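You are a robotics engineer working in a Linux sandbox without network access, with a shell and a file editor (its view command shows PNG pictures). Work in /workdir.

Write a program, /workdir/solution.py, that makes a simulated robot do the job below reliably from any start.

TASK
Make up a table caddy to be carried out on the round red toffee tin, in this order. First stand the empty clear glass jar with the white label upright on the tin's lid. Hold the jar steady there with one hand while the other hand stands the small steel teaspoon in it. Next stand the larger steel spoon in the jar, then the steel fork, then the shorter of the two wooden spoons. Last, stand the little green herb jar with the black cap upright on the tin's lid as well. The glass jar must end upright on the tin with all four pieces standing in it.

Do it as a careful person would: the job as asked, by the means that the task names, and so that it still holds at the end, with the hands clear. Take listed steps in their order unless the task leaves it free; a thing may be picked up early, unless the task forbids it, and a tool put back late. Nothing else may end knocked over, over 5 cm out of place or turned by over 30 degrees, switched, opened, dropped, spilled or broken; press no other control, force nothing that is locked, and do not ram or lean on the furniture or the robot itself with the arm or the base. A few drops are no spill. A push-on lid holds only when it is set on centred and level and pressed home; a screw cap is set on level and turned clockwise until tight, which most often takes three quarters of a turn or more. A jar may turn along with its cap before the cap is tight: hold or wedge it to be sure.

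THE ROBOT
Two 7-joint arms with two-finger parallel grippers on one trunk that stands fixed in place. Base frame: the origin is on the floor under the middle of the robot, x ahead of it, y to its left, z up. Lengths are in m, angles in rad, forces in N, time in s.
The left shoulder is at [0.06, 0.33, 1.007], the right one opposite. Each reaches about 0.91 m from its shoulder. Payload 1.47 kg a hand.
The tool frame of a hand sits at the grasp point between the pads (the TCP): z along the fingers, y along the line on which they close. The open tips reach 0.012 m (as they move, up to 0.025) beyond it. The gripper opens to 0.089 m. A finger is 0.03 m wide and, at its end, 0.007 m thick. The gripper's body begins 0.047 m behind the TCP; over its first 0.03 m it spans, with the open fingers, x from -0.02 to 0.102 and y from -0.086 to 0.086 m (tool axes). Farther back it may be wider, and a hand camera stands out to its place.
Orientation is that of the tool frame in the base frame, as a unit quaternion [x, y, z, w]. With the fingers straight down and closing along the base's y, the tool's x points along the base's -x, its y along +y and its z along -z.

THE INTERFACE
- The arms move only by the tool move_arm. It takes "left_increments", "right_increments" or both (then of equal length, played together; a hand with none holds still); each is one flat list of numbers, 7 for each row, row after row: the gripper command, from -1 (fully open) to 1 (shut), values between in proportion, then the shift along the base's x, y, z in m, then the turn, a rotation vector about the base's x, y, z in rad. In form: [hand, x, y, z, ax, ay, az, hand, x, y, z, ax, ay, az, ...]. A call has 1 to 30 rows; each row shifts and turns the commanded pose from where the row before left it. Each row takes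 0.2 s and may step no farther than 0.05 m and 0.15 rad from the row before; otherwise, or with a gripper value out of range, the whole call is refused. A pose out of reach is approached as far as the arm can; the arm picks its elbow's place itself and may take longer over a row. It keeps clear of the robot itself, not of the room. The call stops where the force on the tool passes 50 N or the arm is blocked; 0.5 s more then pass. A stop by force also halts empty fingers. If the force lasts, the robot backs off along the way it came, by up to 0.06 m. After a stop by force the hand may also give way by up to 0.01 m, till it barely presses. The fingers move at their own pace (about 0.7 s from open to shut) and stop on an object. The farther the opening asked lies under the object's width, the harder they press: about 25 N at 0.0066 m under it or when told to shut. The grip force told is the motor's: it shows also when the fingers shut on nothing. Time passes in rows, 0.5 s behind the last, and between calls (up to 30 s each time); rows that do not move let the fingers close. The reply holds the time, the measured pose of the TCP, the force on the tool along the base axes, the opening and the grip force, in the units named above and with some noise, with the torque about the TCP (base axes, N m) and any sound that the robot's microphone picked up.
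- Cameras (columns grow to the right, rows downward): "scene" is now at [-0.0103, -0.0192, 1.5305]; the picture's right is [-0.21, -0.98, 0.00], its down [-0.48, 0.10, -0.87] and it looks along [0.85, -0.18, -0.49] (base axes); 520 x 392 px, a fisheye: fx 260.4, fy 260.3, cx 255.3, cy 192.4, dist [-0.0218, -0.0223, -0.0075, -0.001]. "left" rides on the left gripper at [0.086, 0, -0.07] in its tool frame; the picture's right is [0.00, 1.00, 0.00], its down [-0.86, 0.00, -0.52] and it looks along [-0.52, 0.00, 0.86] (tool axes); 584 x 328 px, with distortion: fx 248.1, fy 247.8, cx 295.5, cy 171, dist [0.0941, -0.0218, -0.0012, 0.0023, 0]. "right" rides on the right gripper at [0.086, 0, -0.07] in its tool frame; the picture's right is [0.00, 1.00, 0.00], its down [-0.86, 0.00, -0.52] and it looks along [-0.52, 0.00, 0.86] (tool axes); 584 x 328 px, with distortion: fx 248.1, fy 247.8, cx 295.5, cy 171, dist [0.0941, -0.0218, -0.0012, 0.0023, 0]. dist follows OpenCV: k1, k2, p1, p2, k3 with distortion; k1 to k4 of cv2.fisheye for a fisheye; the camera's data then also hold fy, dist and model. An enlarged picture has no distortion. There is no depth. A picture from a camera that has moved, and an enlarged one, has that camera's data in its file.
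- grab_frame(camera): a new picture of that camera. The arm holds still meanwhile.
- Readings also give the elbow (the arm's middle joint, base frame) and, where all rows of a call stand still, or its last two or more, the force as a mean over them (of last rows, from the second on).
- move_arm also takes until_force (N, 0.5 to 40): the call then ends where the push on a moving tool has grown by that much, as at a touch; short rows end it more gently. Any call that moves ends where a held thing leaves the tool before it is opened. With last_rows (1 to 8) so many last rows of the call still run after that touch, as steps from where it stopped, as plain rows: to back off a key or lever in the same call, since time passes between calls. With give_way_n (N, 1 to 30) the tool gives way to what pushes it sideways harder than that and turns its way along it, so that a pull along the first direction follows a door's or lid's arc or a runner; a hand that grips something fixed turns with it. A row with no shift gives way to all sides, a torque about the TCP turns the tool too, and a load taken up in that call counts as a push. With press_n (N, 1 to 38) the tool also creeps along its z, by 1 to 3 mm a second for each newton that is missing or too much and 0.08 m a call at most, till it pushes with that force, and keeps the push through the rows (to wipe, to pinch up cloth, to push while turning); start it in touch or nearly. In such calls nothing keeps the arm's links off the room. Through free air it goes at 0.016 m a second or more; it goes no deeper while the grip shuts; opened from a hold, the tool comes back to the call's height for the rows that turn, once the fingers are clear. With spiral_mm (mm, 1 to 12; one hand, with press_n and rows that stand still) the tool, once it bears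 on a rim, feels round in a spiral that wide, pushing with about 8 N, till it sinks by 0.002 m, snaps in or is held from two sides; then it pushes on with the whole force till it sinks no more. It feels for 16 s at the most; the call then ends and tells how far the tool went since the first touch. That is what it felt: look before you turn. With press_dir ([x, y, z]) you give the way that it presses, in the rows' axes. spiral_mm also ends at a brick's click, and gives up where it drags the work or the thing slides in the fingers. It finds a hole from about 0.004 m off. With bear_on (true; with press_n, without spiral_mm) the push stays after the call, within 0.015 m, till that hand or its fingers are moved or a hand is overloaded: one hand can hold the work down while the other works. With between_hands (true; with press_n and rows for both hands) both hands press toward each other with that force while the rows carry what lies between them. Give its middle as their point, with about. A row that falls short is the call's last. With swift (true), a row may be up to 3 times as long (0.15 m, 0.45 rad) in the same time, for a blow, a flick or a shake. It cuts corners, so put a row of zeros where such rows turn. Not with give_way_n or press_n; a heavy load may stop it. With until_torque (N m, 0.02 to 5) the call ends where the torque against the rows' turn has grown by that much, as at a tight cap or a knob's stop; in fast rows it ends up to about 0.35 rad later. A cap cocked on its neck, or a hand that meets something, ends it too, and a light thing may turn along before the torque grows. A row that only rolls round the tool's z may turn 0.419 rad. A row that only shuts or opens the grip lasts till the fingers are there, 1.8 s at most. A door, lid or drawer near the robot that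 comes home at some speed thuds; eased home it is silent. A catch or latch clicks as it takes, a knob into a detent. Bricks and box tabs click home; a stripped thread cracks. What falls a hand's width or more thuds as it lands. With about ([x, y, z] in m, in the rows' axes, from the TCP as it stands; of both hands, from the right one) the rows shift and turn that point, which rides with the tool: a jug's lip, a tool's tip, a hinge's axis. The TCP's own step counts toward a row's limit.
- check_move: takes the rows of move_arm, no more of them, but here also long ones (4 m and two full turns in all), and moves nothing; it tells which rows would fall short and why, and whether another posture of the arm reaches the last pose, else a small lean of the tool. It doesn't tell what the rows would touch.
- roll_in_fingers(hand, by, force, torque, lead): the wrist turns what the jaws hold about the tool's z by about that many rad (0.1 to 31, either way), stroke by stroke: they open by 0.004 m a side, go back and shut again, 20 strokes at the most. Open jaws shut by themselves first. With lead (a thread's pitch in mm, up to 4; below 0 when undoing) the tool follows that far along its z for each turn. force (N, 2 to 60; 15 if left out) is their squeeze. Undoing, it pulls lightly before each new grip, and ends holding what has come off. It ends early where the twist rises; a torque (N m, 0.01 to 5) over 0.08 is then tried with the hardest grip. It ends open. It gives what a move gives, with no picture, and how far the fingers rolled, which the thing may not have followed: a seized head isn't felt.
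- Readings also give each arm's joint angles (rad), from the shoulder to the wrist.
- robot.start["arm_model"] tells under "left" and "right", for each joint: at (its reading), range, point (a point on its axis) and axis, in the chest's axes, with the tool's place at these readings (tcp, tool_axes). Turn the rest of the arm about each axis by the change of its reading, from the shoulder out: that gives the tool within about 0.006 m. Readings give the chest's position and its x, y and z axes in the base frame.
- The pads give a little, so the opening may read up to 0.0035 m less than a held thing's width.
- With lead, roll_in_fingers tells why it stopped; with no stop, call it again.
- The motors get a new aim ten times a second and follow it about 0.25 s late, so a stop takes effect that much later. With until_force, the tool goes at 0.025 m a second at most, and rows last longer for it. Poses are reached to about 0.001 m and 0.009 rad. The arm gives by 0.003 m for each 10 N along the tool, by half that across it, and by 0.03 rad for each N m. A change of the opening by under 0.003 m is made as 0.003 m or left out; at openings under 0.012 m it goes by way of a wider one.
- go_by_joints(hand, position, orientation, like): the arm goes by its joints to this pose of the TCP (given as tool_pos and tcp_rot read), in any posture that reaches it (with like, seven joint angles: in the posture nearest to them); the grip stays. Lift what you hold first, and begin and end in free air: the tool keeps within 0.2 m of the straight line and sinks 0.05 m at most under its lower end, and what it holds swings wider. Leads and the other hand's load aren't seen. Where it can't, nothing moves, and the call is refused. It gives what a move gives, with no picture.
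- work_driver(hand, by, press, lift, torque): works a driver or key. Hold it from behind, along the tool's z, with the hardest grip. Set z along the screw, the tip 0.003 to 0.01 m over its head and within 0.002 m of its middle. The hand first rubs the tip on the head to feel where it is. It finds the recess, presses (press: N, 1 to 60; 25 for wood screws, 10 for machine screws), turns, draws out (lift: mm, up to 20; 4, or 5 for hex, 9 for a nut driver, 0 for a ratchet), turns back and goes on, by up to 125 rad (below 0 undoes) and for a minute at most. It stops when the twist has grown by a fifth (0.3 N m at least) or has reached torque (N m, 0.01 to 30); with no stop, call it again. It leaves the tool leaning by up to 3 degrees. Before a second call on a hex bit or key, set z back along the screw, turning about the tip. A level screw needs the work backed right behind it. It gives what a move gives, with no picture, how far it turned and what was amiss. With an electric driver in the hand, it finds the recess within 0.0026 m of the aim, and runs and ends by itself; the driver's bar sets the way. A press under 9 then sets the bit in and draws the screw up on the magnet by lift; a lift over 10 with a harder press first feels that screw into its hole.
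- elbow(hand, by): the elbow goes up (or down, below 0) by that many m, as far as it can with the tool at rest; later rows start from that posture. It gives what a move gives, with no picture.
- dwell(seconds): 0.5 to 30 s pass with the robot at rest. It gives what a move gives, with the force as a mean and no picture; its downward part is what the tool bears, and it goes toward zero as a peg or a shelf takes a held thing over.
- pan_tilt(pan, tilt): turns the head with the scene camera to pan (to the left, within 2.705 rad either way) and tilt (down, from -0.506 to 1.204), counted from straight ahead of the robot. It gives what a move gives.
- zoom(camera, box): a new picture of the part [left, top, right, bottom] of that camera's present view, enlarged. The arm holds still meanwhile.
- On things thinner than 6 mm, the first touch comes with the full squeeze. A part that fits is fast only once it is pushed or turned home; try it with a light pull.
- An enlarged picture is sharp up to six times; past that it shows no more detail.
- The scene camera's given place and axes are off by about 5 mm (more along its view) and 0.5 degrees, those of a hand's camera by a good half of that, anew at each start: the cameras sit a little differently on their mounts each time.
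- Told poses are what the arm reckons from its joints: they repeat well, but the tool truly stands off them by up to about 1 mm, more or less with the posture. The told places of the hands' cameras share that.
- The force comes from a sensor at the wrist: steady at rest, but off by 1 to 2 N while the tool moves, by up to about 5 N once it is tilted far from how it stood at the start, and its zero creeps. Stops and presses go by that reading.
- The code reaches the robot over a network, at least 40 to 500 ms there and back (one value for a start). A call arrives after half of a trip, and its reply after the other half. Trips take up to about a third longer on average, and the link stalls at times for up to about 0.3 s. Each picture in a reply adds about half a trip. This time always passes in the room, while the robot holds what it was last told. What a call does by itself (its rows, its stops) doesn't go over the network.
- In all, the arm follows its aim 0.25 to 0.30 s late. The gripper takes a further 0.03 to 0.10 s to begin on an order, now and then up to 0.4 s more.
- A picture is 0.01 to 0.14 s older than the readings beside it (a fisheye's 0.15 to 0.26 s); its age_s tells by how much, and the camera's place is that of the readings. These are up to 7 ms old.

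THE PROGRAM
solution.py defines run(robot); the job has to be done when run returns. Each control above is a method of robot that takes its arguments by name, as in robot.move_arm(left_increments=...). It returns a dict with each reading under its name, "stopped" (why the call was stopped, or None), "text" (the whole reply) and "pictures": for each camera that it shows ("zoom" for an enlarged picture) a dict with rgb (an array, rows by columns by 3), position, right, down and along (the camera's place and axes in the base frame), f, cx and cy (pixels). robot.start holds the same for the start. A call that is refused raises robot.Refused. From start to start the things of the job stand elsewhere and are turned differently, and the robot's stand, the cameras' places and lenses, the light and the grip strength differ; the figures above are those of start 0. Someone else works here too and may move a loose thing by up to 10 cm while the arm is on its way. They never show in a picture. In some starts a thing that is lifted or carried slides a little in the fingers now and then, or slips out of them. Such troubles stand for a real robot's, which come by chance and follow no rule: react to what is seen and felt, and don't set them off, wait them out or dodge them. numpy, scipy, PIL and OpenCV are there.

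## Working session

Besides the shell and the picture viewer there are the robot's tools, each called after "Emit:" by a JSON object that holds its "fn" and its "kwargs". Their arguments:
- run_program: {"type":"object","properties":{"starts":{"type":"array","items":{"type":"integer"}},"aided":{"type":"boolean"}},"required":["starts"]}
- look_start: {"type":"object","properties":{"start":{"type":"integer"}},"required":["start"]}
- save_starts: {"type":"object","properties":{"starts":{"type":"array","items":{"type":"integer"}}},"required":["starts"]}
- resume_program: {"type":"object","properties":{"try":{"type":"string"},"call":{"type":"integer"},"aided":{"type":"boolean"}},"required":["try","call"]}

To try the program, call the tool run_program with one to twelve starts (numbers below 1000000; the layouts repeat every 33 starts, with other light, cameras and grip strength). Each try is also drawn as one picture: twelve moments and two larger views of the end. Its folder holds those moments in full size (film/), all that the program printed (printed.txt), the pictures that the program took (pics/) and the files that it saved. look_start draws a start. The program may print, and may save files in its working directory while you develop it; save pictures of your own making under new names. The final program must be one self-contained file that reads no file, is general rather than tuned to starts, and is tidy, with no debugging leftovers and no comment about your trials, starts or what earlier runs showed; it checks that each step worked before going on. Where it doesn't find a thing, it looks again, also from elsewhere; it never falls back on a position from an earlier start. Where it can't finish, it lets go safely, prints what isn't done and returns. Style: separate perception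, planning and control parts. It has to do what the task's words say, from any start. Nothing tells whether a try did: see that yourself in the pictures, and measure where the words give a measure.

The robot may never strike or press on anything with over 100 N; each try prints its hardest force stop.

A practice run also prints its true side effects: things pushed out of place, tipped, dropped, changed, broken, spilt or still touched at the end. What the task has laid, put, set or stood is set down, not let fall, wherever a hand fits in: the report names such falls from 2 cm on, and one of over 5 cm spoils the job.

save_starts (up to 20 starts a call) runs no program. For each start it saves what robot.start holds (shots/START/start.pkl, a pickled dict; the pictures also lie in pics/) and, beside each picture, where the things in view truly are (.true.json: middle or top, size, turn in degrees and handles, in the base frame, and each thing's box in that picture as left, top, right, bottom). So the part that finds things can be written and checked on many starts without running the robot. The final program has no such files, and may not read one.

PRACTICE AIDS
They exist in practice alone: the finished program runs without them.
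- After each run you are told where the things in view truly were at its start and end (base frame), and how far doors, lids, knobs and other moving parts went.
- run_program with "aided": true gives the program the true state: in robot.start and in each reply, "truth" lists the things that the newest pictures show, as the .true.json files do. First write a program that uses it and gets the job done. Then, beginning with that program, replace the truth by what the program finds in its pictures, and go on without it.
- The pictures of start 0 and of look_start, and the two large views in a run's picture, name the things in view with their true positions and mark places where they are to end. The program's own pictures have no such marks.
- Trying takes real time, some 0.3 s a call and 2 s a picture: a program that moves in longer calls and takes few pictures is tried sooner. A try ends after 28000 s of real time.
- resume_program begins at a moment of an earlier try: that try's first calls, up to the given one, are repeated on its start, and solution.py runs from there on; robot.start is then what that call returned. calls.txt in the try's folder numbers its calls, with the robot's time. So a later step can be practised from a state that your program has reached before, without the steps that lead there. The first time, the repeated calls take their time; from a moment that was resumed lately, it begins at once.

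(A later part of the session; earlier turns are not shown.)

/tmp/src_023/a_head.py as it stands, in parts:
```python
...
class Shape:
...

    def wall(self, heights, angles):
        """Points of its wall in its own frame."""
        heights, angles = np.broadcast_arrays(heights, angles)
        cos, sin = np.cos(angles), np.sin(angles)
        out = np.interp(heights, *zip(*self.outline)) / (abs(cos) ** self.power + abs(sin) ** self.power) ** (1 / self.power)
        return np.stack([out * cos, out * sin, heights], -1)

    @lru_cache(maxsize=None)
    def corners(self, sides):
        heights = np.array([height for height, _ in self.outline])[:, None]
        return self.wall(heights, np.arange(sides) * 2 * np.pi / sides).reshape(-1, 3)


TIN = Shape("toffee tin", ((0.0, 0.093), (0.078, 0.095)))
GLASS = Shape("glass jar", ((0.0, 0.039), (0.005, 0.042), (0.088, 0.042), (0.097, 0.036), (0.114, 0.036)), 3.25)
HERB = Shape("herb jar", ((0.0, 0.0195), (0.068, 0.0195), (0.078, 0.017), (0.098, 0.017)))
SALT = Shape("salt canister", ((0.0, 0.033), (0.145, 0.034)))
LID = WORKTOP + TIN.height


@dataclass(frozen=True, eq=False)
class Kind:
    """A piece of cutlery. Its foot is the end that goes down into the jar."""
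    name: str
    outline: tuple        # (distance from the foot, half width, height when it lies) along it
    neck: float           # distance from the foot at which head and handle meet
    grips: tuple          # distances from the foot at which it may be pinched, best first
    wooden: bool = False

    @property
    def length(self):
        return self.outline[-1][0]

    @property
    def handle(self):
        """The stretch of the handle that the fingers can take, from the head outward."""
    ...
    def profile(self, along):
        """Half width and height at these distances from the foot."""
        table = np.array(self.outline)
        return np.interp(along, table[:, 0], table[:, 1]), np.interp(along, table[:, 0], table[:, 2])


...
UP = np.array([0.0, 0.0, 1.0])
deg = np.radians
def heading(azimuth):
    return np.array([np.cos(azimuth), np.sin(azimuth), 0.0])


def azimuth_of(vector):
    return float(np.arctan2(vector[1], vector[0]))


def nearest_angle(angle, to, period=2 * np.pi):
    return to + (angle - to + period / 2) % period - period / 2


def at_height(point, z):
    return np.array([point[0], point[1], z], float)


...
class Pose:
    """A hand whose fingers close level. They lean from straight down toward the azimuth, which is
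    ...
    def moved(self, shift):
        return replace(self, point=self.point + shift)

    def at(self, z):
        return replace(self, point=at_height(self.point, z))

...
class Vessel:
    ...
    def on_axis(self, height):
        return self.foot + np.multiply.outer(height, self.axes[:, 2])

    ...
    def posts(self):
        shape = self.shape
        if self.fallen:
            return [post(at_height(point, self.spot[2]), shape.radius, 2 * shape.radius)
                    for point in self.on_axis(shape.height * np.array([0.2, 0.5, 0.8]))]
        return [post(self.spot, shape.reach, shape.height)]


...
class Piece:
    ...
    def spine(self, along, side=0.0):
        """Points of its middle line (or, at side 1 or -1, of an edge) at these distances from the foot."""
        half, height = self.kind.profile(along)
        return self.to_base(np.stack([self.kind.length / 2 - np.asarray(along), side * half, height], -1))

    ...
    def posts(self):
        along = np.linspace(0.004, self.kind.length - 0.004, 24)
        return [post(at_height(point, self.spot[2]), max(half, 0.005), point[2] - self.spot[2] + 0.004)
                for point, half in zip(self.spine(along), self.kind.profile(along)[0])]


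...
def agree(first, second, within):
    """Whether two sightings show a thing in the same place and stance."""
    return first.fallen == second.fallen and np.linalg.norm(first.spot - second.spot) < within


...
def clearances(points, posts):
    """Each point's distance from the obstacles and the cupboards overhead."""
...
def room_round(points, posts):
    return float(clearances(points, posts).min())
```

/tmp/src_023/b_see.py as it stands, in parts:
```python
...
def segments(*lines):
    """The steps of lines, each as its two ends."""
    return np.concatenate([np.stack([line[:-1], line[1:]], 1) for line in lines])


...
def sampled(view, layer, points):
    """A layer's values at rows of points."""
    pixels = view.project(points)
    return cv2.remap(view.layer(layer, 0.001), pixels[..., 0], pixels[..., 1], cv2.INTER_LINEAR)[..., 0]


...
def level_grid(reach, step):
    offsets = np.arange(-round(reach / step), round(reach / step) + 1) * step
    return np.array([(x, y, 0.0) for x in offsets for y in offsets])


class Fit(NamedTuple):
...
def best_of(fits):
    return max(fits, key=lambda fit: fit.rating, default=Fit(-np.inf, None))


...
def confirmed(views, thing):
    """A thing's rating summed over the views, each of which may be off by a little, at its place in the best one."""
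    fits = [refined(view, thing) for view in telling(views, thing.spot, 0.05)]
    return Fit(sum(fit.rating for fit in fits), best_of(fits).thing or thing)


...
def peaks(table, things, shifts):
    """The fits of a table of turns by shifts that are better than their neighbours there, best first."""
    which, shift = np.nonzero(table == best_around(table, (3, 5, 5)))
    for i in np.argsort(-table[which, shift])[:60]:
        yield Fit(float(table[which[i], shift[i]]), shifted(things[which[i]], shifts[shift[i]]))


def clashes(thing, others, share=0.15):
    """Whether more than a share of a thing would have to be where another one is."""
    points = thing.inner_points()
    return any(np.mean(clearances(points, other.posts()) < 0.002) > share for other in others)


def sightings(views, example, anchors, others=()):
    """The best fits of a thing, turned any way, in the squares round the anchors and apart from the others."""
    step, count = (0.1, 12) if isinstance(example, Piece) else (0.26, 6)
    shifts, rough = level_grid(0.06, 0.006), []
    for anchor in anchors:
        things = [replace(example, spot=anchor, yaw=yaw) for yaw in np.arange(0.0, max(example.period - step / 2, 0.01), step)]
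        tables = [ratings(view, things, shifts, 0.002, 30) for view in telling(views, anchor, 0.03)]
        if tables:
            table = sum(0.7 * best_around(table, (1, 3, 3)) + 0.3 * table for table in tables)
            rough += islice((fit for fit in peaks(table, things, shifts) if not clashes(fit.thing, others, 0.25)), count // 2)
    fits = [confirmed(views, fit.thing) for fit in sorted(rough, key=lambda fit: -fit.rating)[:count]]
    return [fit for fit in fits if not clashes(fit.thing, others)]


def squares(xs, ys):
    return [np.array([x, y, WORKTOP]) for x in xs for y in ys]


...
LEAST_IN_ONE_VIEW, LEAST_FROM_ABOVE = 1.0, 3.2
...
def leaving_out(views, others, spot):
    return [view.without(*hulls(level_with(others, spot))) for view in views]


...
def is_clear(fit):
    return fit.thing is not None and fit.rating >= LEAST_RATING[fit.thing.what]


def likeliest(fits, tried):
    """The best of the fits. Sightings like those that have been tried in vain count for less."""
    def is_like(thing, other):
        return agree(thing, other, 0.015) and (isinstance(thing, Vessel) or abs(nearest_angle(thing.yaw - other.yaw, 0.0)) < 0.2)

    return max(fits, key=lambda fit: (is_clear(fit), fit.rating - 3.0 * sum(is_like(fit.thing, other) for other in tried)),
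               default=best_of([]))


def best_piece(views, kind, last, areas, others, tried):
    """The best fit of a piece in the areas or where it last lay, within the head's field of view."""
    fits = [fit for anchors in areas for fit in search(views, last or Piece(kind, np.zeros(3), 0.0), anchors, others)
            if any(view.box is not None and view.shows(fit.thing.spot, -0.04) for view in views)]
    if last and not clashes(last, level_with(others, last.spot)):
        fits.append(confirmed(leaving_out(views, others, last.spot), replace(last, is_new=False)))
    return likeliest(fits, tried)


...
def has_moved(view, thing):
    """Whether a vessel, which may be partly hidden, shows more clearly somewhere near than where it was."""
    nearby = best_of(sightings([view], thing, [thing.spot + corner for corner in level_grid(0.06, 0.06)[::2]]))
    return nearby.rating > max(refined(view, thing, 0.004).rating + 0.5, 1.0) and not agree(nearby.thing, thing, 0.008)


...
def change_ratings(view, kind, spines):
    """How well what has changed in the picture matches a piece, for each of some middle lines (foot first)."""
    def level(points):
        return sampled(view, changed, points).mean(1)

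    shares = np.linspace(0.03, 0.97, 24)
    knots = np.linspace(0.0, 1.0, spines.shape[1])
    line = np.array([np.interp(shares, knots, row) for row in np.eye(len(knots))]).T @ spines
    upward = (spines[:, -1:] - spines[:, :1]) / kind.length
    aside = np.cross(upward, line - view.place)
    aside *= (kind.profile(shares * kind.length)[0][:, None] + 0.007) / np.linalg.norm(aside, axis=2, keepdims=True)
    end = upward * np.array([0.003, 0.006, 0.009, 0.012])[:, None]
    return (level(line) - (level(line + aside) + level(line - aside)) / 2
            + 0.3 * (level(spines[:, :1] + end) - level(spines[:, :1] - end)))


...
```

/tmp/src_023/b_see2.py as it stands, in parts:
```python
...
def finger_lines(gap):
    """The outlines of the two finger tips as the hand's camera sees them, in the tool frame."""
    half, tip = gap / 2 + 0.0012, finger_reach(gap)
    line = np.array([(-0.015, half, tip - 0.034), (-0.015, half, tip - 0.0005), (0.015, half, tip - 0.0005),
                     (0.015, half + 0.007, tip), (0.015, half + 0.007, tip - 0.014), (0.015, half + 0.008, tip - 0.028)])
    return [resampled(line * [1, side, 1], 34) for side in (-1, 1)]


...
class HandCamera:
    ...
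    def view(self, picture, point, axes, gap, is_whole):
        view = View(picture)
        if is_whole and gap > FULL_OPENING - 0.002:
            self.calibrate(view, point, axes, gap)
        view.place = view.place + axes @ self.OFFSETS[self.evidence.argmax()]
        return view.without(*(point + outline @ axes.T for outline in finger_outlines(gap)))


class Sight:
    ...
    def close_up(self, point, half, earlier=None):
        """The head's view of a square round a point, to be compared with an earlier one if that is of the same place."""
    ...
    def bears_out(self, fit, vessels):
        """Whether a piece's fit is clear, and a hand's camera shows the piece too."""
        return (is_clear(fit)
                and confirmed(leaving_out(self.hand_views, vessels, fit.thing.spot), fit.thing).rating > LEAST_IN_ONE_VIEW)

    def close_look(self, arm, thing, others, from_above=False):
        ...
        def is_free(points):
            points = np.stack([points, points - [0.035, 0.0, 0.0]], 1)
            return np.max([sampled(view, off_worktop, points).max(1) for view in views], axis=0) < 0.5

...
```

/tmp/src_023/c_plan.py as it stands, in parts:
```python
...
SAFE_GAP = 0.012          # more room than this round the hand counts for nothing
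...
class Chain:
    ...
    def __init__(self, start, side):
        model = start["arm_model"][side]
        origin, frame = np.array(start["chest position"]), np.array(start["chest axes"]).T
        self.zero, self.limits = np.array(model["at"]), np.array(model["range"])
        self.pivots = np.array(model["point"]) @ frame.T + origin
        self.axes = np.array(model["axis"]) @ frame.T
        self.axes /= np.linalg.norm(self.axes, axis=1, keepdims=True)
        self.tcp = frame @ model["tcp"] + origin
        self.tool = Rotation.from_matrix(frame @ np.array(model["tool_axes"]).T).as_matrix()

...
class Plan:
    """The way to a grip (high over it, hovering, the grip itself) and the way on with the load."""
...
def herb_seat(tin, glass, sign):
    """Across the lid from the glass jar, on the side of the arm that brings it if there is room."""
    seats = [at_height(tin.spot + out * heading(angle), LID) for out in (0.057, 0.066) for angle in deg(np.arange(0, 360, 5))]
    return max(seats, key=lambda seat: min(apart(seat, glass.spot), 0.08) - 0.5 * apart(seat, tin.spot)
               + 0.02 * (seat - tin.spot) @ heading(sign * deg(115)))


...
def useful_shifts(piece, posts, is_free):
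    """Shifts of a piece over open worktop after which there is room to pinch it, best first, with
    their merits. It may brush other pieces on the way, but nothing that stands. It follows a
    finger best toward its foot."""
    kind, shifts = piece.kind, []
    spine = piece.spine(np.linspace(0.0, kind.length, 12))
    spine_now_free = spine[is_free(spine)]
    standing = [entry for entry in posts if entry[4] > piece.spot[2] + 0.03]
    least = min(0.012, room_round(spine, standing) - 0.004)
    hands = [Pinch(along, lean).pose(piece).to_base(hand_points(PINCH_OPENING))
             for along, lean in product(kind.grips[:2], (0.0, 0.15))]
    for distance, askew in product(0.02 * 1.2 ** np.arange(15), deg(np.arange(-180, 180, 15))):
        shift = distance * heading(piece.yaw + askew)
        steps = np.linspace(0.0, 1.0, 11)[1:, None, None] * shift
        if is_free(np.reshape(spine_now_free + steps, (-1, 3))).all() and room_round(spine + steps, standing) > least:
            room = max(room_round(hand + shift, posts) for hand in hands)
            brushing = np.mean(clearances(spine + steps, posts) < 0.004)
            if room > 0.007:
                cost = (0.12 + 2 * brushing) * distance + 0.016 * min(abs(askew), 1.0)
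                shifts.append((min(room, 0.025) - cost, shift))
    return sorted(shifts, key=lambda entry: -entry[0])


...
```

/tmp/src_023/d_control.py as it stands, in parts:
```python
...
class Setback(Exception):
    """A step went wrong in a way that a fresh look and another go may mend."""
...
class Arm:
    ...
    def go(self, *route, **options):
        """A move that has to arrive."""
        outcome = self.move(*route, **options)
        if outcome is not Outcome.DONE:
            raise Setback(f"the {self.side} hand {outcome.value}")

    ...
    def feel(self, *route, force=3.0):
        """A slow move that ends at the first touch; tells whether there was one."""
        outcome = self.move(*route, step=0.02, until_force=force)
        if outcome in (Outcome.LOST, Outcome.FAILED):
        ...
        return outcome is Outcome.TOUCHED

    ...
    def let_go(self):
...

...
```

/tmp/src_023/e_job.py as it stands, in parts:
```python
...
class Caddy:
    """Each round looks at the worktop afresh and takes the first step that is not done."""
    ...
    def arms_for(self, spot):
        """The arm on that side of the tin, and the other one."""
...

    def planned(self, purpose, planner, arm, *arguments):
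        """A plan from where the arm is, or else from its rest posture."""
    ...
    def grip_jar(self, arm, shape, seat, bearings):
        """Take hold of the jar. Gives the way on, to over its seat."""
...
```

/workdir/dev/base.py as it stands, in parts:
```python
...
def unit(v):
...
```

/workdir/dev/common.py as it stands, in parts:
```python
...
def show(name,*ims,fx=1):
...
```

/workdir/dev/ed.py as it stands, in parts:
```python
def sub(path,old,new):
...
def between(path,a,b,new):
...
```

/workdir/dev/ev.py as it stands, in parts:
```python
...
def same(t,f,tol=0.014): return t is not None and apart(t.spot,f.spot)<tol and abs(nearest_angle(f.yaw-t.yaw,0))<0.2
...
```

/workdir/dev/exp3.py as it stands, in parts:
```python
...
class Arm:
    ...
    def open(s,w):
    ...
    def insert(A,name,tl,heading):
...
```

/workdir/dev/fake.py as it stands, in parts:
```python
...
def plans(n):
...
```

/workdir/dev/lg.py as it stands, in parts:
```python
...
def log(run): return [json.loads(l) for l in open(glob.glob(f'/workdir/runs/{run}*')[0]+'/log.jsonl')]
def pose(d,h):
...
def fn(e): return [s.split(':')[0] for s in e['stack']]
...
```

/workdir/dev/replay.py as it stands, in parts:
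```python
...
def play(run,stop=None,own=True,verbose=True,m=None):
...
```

```bash
cd /workdir/dev; cat > /tmp/js.py <<'E'
import sys; sys.path.insert(0,'/workdir/dev')
from lg import *
n={'stand_glass':0,'stand_herb':0}
for d in sorted(glob.glob('/workdir/runs/0[12]*')):
    run=d.split('/')[-1]
    try: L=log(run)
    except Exception: continue
    for i,e in enumerate(L):
        F=fn(e); k=[x for x in n if x in F]
        if k and 'take' in F: n[k[0]]+=1
        if k and e.get('stopped') and 'left the tool' in e['stopped']:
            nm='glass jar' if k[0]=='stand_glass' else 'spice jar'
            aft=[t for x in L[i+1:i+25] for t in x.get('truth',[]) if t['name']==nm and 'centre' in t and x['pics']][:1]
            print(run,e['n'],nm,pose(e,'left' if 'left_increments' in e['args'] else 'right'),[(t['centre'],t.get('tilt',0)) for t in aft])
print(n)
E
python3 /tmp/js.py; python3 lg.py 023_start187 134 152 "spice jar" | cut -c1-160
```

```text
020_start115 30 glass jar R(0.733 -0.143 1.081|  81 72) g0.0 F[-1, -3, 1] [([0.732, -0.129, 0.967], 0)]
020_start115 47 glass jar R(0.730 -0.136 1.075|  80 72) g0.0 F[-2, -3, 1] [([0.738, -0.116, 0.967], 0)]
021_start146 30 glass jar R(0.635 -0.178 1.070|  68 72) g7.6 F[0, 0, 0] [([0.64, -0.176, 0.967], 0)]
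023_start187 148 spice jar R(0.371 -0.200 1.075|  80 72) g4.5 F[0, 1, -1] [([0.379, -0.191, 0.959], 0)]
{'stand_glass': 74, 'stand_herb': 41}
134 zoom zoom<close_up [spice [0.373, -0.192, 0.959] -106]
135 move_a feel<lower_int t326 L(0.510 -0.003 1.157| -62 75) g9.2 F[1, 0, 0] STOP stopped in row 6 (left hand)
136 move_a set_openi<let_go t327 L(0.510 -0.003 1.157| -62 75) g26.9 F[0, 1, 0]
137 move_a park<clear_han t328 L(0.486 0.040 1.177| -62 75) g26.9 F[0, 0, -1]
138 move_a park<clear_han t333 L(0.329 0.420 1.150|  -0 17) g26.9 F[0, 1, -1]
139 zoom zoom<close_up [spice [0.373, -0.192, 0.959] -106]
140 zoom zoom<close_up [spice [0.373, -0.192, 0.959] -106]
141 zoom zoom<close_up [spice [0.373, -0.192, 0.959] -106]
142 move_a set_openi<grip_jar t336 R(0.330 -0.420 1.151|   0 17) g66.4 F[0, 0, 0]
143 move_a go<grip_jar t340 R(0.365 -0.198 1.115|  80 72) g66.9 F[0, 0, 0]
144 move_a go<creep t344 R(0.367 -0.198 1.038|  80 72) g66.4 F[0, 0, 0]
145 zoom zoom<hand_view [spice [0.373, -0.192, 0.959] -106]
146 move_a go<creep t348 R(0.372 -0.201 0.956|  80 72) g66.4 F[0, 1, 0]
147 move_a set_openi<take t350 R(0.372 -0.201 0.956|  80 72) g38.4 F[0, 1, 0]
148 move_a go<stand_jar t352 R(0.371 -0.200 1.075|  80 72) g4.5 F[0, 1, -1] STOP stopped in row 6 (right hand
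149 move_a park<clear_han t354 R(0.371 -0.200 1.115|  80 72) g0.0 F[0, 0, -1]
150 move_a park<clear_han t358 R(0.330 -0.420 1.150|  -0 17) g0.0 F[0, 0, 0]
151 zoom zoom<close_up [spice [0.379, -0.191, 0.959] -106]
```

```bash
cd /workdir; awk 'length>120{print FILENAME":"FNR": "$0}' src/*.py; cat > /tmp/unused.py <<'E'
import ast,re,sys
s=open('/workdir/solution.py').read().split('\nclass _Logged')[0]; t=ast.parse(s)
names=set()
for n in ast.walk(t):
    if isinstance(n,(ast.FunctionDef,ast.ClassDef)): names.add(n.name)
    if isinstance(n,ast.Name) and isinstance(n.ctx,ast.Store): names.add(n.id)
    if isinstance(n,ast.Attribute) and isinstance(n.ctx,ast.Store): names.add(n.attr)
    if isinstance(n,ast.alias): names.add(n.asname or n.name)
    if isinstance(n,ast.arg): names.add(n.arg)
used={n.id for n in ast.walk(t) if isinstance(n,ast.Name) and isinstance(n.ctx,ast.Load)}|{n.attr for n in ast.walk(t) if isinstance(n,ast.Attribute) and isinstance(n.ctx,ast.Load)}
print('unused',sorted(names-used))
for f in ast.walk(t):
    if isinstance(f,ast.FunctionDef):
        loc={a.arg for a in f.args.args}|{n.id for n in ast.walk(f) if isinstance(n,ast.Name) and isinstance(n.ctx,ast.Store)}
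        u={n.id for n in ast.walk(f) if isinstance(n,ast.Name) and isinstance(n.ctx,ast.Load)}
        if loc-u-{'_','self'}: print(f.name,loc-u-{'_','self'})
print(len(s.split('\n')),'lines')
E
python3 /tmp/unused.py
```

```text
src/a_head.py:54:         out = np.interp(heights, *zip(*self.outline)) / (abs(cos) ** self.power + abs(sin) ** self.power) ** (1 / self.power)
src/b_see.py:184:         return segments(*(np.stack([kind.length / 2 - along, side * (share * half + margin), height], -1) for side in (-1, 1)))
src/b_see.py:188:     return {"handle": lines(handle, 4, 0.4), "handle edge": lines(handle, 4), "by the handle": lines(handle, 5, 1, 0.007),
src/b_see.py:192:             "end": lines((end - 0.016, end - 0.002), 10, 0.6), "past the end": lines((end + 0.005, end + 0.03), 10, 0, 0.003),
src/b_see.py:242:            ("head edge, neck, tail", faint_edges, 14, 0.57), ("foot", faint_edges, 7, 0.7), ("end", faint_edges, 6, 0.7),
src/b_see.py:329:         turned, shifts = [replace(thing, yaw=thing.yaw + turn) for turn in swing * share * turns], level_grid(reach, step)
src/b_see.py:372:         things = [replace(example, spot=anchor, yaw=yaw) for yaw in np.arange(0.0, max(example.period - step / 2, 0.01), step)]
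src/b_see.py:376:             rough += islice((fit for fit in peaks(table, things, shifts) if not clashes(fit.thing, others, 0.25)), count // 2)
src/b_see.py:421:         return agree(thing, other, 0.015) and (isinstance(thing, Vessel) or abs(nearest_angle(thing.yaw - other.yaw, 0.0)) < 0.2)
src/b_see.py:423:     return max(fits, key=lambda fit: (is_clear(fit), fit.rating - 3.0 * sum(is_like(fit.thing, other) for other in tried)),
src/b_see.py:458:     levels = np.median(sampled(view, brightness, np.reshape(squares(np.arange(0.45, 0.75, 0.005), ys), (-1, len(ys), 3))), axis=0)
src/b_see.py:512:     feet, mouths = (np.array(ends) for ends in zip(*product(glass.on_axis(0.005) + offsets, glass.on_axis(GLASS.height) + offsets)))
src/b_see2.py:12:                      (0.015, half + 0.007, tip), (0.015, half + 0.007, tip - 0.014), (0.015, half + 0.008, tip - 0.028)])
src/b_see2.py:64:         """The head's view of a square round a point, to be compared with an earlier one if that is of the same place."""
src/b_see2.py:80:         rays = [(point - self.whole["position"]) / np.linalg.norm(point - self.whole["position"]) for point in (as_seen, truly)]
src/b_see2.py:101:         """A new close view of the lid and the room over it, to be compared with the first one of the tin at this place."""
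src/b_see2.py:134:                 and confirmed(leaving_out(self.hand_views, vessels, fit.thing.spot), fit.thing).rating > LEAST_IN_ONE_VIEW)
src/b_see2.py:156:         """A test for whether the head sees bare worktop, or one of the things, at and a little in front of each point."""
src/c_plan.py:175:     seats = [at_height(tin.spot + out * heading(angle), LID) for out in (0.057, 0.066) for angle in deg(np.arange(0, 360, 5))]
src/c_plan.py:361:                 merit = np.minimum(rooms, SAFE_GAP).sum() - cost - 0.01 * swing - 0.0005 * abs(azimuth - carry[-1].azimuth)
src/e_job.py:128:         """Note the pieces that this round's pictures show. The wanted one is believed only after a look from above it."""
src/e_job.py:171:         if any(has_moved(view, tin) for view in [self.sight.close_up(tin.on_axis(0.1), 0.17), *map(self.sight.hand_view, arms)]):
src/e_job.py:289:         plan = self.planned(f"the {kind.name}", plan_slide, arm, self.things[kind], self.posts(kind), is_free, self.holds[kind])
unused ['_', '__init__']
ratings {'row'}
2057 lines
```

```bash
cd /workdir/dev; cat > /tmp/e5.py <<'E'
import sys; sys.path.insert(0,'/workdir/dev')
from ed import *
sub('a_head.py','''        out = np.interp(heights, *zip(*self.outline)) / (abs(cos) ** self.power + abs(sin) ** self.power) ** (1 / self.power)
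''','''        norm = (abs(cos) ** self.power + abs(sin) ** self.power) ** (1 / self.power)
        out = np.interp(heights, *zip(*self.outline)) / norm
''')
sub('a_head.py','''def nearest_angle(''','''def unit(vector):
    return vector / np.linalg.norm(vector, axis=-1, keepdims=True)


def nearest_angle(''')
between('b_see.py','''@lru_cache(maxsize=None)
def cutlery_parts''','''@lru_cache(maxsize=None)
def vessel_parts''','''@lru_cache(maxsize=None)
def cutlery_parts(kind, count):
    def lines(span, fewer, share=1.0, margin=0.0):
        """A line on either side of the middle, at a share of the half width and a margin beyond that."""
        along = np.linspace(*span, count // fewer)
        half, height = kind.profile(along)
        out = share * half + margin
        return segments(*(np.stack([kind.length / 2 - along, side * out, height], -1) for side in (-1, 1)))

    end = kind.length
    head, handle = ((0.0, kind.neck), (kind.neck, end))[::-1 if kind.wooden else 1]
    return {"handle": lines(handle, 4, 0.4),
            "handle edge": lines(handle, 4),
            "by the handle": lines(handle, 5, 1.0, 0.007),
            "head": lines(head, 5, 0.6),
            "head edge": lines(head, 4),
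            "by the head": lines(head, 5, 1.0, 0.006),
            "neck": lines((kind.neck, kind.neck + 0.035), 10, 0.7),
            "tail": lines((end - 0.04, end - 0.005), 10, 0.7),
            "foot": lines((0.002, 0.016), 10, 0.6),
            "past the foot": lines((-0.03, -0.005), 10, 0.0, 0.003),
            "end": lines((end - 0.016, end - 0.002), 10, 0.6),
            "past the end": lines((end + 0.005, end + 0.03), 10, 0.0, 0.003),
            "body": lines((0.0, end), 4, 0.4),
            "round": lines((0.0, end), 4, 1.0, 0.016)}


''')
sub('b_see.py','''           ("head edge, neck, tail", faint_edges, 14, 0.57), ("foot", faint_edges, 7, 0.7), ("end", faint_edges, 6, 0.7),
           ("by the handle", odd, -7, 0.11), ("by the head", odd, -7, 0.07), ("past the end", odd, -10, 0.2),
           ("past the foot", odd, -9, 0.24), ("round", busy, -6, 0.1)),''','''           ("head edge, neck, tail", faint_edges, 14, 0.57), ("foot", faint_edges, 7, 0.7),
           ("end", faint_edges, 6, 0.7), ("by the handle", odd, -7, 0.11), ("by the head", odd, -7, 0.07),
           ("past the end", odd, -10, 0.2), ("past the foot", odd, -9, 0.24), ("round", busy, -6, 0.1)),''')
sub('b_see.py','''        turned, shifts = [replace(thing, yaw=thing.yaw + turn) for turn in swing * share * turns], level_grid(reach, step)
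''','''        turned = [replace(thing, yaw=thing.yaw + turn) for turn in swing * share * turns]
        shifts = level_grid(reach, step)
''')
sub('b_see.py','''    shifts, rough = level_grid(0.06, 0.006), []
    for anchor in anchors:
        things = [replace(example, spot=anchor, yaw=yaw) for yaw in np.arange(0.0, max(example.period - step / 2, 0.01), step)]
''','''    yaws = np.arange(0.0, max(example.period - step / 2, 0.01), step)
    shifts, rough = level_grid(0.06, 0.006), []
    for anchor in anchors:
        things = [replace(example, spot=anchor, yaw=yaw) for yaw in yaws]
''')
sub('b_see.py','''            rough += islice((fit for fit in peaks(table, things, shifts) if not clashes(fit.thing, others, 0.25)), count // 2)
''','''            possible = (fit for fit in peaks(table, things, shifts) if not clashes(fit.thing, others, 0.25))
            rough += islice(possible, count // 2)
''')
between('b_see.py','''def likeliest(''','''def best_piece(''','''def is_like(thing, other):
    """Whether two sightings are much the same."""
    is_in_line = isinstance(thing, Vessel) or abs(nearest_angle(thing.yaw - other.yaw, 0.0)) < 0.2
    return is_in_line and agree(thing, other, 0.015)


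def likeliest(fits, tried):
    """The best of the fits. Sightings like those that have been tried in vain count for less."""
    def standing(fit):
        return is_clear(fit), fit.rating - 3.0 * sum(is_like(fit.thing, other) for other in tried)

    return max(fits, key=standing, default=best_of([]))


''')
sub('b_see.py','''    levels = np.median(sampled(view, brightness, np.reshape(squares(np.arange(0.45, 0.75, 0.005), ys), (-1, len(ys), 3))), axis=0)
''','''    points = np.reshape(squares(np.arange(0.45, 0.75, 0.005), ys), (-1, len(ys), 3))
    levels = np.median(sampled(view, brightness, points), axis=0)
''')
sub('b_see.py','''    feet, mouths = (np.array(ends) for ends in zip(*product(glass.on_axis(0.005) + offsets, glass.on_axis(GLASS.height) + offsets)))
    upward = (mouths - feet) / np.linalg.norm(mouths - feet, axis=1, keepdims=True)
    return float(change_ratings(view, kind, np.stack([feet, feet + kind.length * upward], 1)).max())''',
'''    pairs = np.array(list(product(glass.on_axis(0.005) + offsets, glass.on_axis(GLASS.height) + offsets)))
    feet, mouths = pairs[:, 0], pairs[:, 1]
    return float(change_ratings(view, kind, np.stack([feet, feet + kind.length * unit(mouths - feet)], 1)).max())''')
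sub('b_see.py','''    aside = np.cross(upward, line - view.place)
    aside *= (kind.profile(shares * kind.length)[0][:, None] + 0.007) / np.linalg.norm(aside, axis=2, keepdims=True)
''','''    aside = unit(np.cross(upward, line - view.place)) * (kind.profile(shares * kind.length)[0][:, None] + 0.007)
''')
sub('b_see2.py','''    line = np.array([(-0.015, half, tip - 0.034), (-0.015, half, tip - 0.0005), (0.015, half, tip - 0.0005),
                     (0.015, half + 0.007, tip), (0.015, half + 0.007, tip - 0.014), (0.015, half + 0.008, tip - 0.028)])
''','''    line = [0.0, half, tip] + np.array([(-0.015, 0.0, -0.034), (-0.015, 0.0, -0.0005), (0.015, 0.0, -0.0005),
                                        (0.015, 0.007, 0.0), (0.015, 0.007, -0.014), (0.015, 0.008, -0.028)])
''')
sub('b_see2.py','''"""The head's view of a square round a point, to be compared with an earlier one if that is of the same place."""''',
'''"""The head's view of a square round a point, to be compared with an earlier one of the same place."""''')
sub('b_see2.py','''        rays = [(point - self.whole["position"]) / np.linalg.norm(point - self.whole["position"]) for point in (as_seen, truly)]
''','''        rays = unit(np.array([as_seen, truly]) - self.whole["position"])
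''')
sub('b_see2.py','''"""A new close view of the lid and the room over it, to be compared with the first one of the tin at this place."""''',
'''"""A new close view of the lid and the room over it, to be compared with the first one at this place."""''')
sub('b_see2.py','''        return (is_clear(fit)
                and confirmed(leaving_out(self.hand_views, vessels, fit.thing.spot), fit.thing).rating > LEAST_IN_ONE_VIEW)
''','''        if not is_clear(fit):
            return False
        return confirmed(leaving_out(self.hand_views, vessels, fit.thing.spot), fit.thing).rating > LEAST_IN_ONE_VIEW
''')
sub('b_see2.py','''"""A test for whether the head sees bare worktop, or one of the things, at and a little in front of each point."""''',
'''"""A test for whether the head sees bare worktop, or one of the things, at and just before each point."""''')
sub('c_plan.py','''    seats = [at_height(tin.spot + out * heading(angle), LID) for out in (0.057, 0.066) for angle in deg(np.arange(0, 360, 5))]
''','''    seats = [at_height(tin.spot + out * heading(angle), LID)
             for out, angle in product((0.057, 0.066), deg(np.arange(0, 360, 5)))]
''')
sub('c_plan.py','''                merit = np.minimum(rooms, SAFE_GAP).sum() - cost - 0.01 * swing - 0.0005 * abs(azimuth - carry[-1].azimuth)
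                plans.append(Plan([high, hover, grip], carry, merit, pinch))
''','''                cost += 0.01 * swing + 0.0005 * abs(azimuth - carry[-1].azimuth)
                plans.append(Plan([high, hover, grip], carry, np.minimum(rooms, SAFE_GAP).sum() - cost, pinch))
''')
sub('c_plan.py','''        self.axes = np.array(model["axis"]) @ frame.T
        self.axes /= np.linalg.norm(self.axes, axis=1, keepdims=True)
''','''        self.axes = unit(np.array(model["axis"]) @ frame.T)
''')
sub('c_plan.py','''    spine_now_free = spine[is_free(spine)]
''','''    was_free = is_free(spine)
''')
sub('c_plan.py','''        steps = np.linspace(0.0, 1.0, 11)[1:, None, None] * shift
        if is_free(np.reshape(spine_now_free + steps, (-1, 3))).all() and room_round(spine + steps, standing) > least:
            room = max(room_round(hand + shift, posts) for hand in hands)
            brushing = np.mean(clearances(spine + steps, posts) < 0.004)
''','''        swept = np.concatenate([spine + share * shift for share in np.linspace(0.1, 1.0, 10)])
        if is_free(swept)[np.tile(was_free, 10)].all() and room_round(swept, standing) > least:
            room = max(room_round(hand + shift, posts) for hand in hands)
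            brushing = np.mean(clearances(swept, posts) < 0.004)
''')
sub('e_job.py','''"""Note the pieces that this round's pictures show. The wanted one is believed only after a look from above it."""''',
'''"""Note the pieces that this round's pictures show; the wanted one only after a look from above it."""''')
sub('e_job.py','''        if any(has_moved(view, tin) for view in [self.sight.close_up(tin.on_axis(0.1), 0.17), *map(self.sight.hand_view, arms)]):
''','''        views = [self.sight.close_up(tin.on_axis(0.1), 0.17), *map(self.sight.hand_view, arms)]
        if any(has_moved(view, tin) for view in views):
''')
sub('e_job.py','''        plan = self.planned(f"the {kind.name}", plan_slide, arm, self.things[kind], self.posts(kind), is_free, self.holds[kind])
''','''        plan = self.planned(f"the {kind.name}", plan_slide, arm, self.things[kind], self.posts(kind), is_free,
                            self.holds[kind])
''')
E
python3 /tmp/e5.py; ./build.sh log; cd ..; awk 'length>120{print FILENAME":"FNR": "$0}' src/*.py; cd dev
cat > /tmp/rp.py <<'E'
import sys; sys.path.insert(0,'/workdir/dev')
from replay import *
play(sys.argv[1],None,own=False,verbose=False); print('done')
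E
(python3 /tmp/rp.py 023_start191 & python3 /tmp/rp.py 023_start174; wait) 2>&1 | tail; cat > exp7.py <<'E'


_stand_herb=Caddy.stand_herb
def _topple(self):
    Caddy.stand_herb=_stand_herb
    rng=np.random.default_rng(int(abs(self.things[HERB].spot[0])*1e6))
    arm,_=self.arms_for(self.things[HERB].spot); glass=self.things[GLASS]; seat=herb_seat(self.things[TIN],glass,arm.sign)
    self.grip_jar(arm,HERB,seat,azimuth_of(glass.spot-seat)+deg([0,15,-15]))
    up=arm.pose.moved(0.05*UP); az=deg(rng.choice([0,20,170,180])); print('topple',np.degrees(az))
    lay=Pose(self.things[TIN].spot+[rng.uniform(0.02,0.07),-0.155,0.07],az,arm.pose.lean-np.pi/2)
    arm.go(up,up.at(1.1),replace(lay.at(1.1),azimuth=up.azimuth),lay.at(1.1),lay)
    arm.feel(lay.at(0.92)); arm.let_go()
    raise Setback('test topple')
Caddy.stand_herb=_topple
E
./build.sh real dev/exp7.py
```

```text
The caddy is made up.
done
Setback: the right hand lost its load.
Setback: the right hand lost its load.
Setback: the glass jar has moved.
The caddy is made up.
done
```

```bash
cd /workdir; cat dev/exp7.py; cat dev/build.sh; wc -l src/*.py solution.py
```

```text
_stand_herb=Caddy.stand_herb
def _topple(self):
    Caddy.stand_herb=_stand_herb
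    rng=np.random.default_rng(int(abs(self.things[HERB].spot[0])*1e6))
    arm,_=self.arms_for(self.things[HERB].spot); glass=self.things[GLASS]; seat=herb_seat(self.things[TIN],glass,arm.sign)
    self.grip_jar(arm,HERB,seat,azimuth_of(glass.spot-seat)+deg([0,15,-15]))
    up=arm.pose.moved(0.05*UP); az=deg(rng.choice([0,20,170,180])); print('topple',np.degrees(az))
    lay=Pose(self.things[TIN].spot+[rng.uniform(0.02,0.07),-0.155,0.07],az,arm.pose.lean-np.pi/2)
    arm.go(up,up.at(1.1),replace(lay.at(1.1),azimuth=up.azimuth),lay.at(1.1),lay)
    arm.feel(lay.at(0.92)); arm.let_go()
    raise Setback('test topple')
Caddy.stand_herb=_topple
#!/bin/bash
cd /workdir
see=$(ls src/b_*.py)
case $1 in
 aid) cat src/a_head.py $see dev/aid.py src/c_plan.py src/d_control.py src/e_job.py dev/logger.py > solution.py;;
 exp) cat src/a_head.py $see dev/aid.py src/c_plan.py src/d_control.py src/e_job.py $2 dev/logger.py > solution.py;;
 real) cat src/a_head.py $see src/c_plan.py src/d_control.py src/e_job.py $2 dev/logger.py > solution.py;;
 log) cat src/a_head.py $see src/c_plan.py src/d_control.py src/e_job.py dev/logger.py > solution.py;;
 final) cat src/a_head.py $see src/c_plan.py src/d_control.py src/e_job.py > solution.py;;
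esac
python3 -m py_compile solution.py && cp solution.py dev/sol.py
   314 src/a_head.py
   532 src/b_see.py
   164 src/b_see2.py
   438 src/c_plan.py
   204 src/d_control.py
   429 src/e_job.py
  2113 solution.py
  4194 total
```

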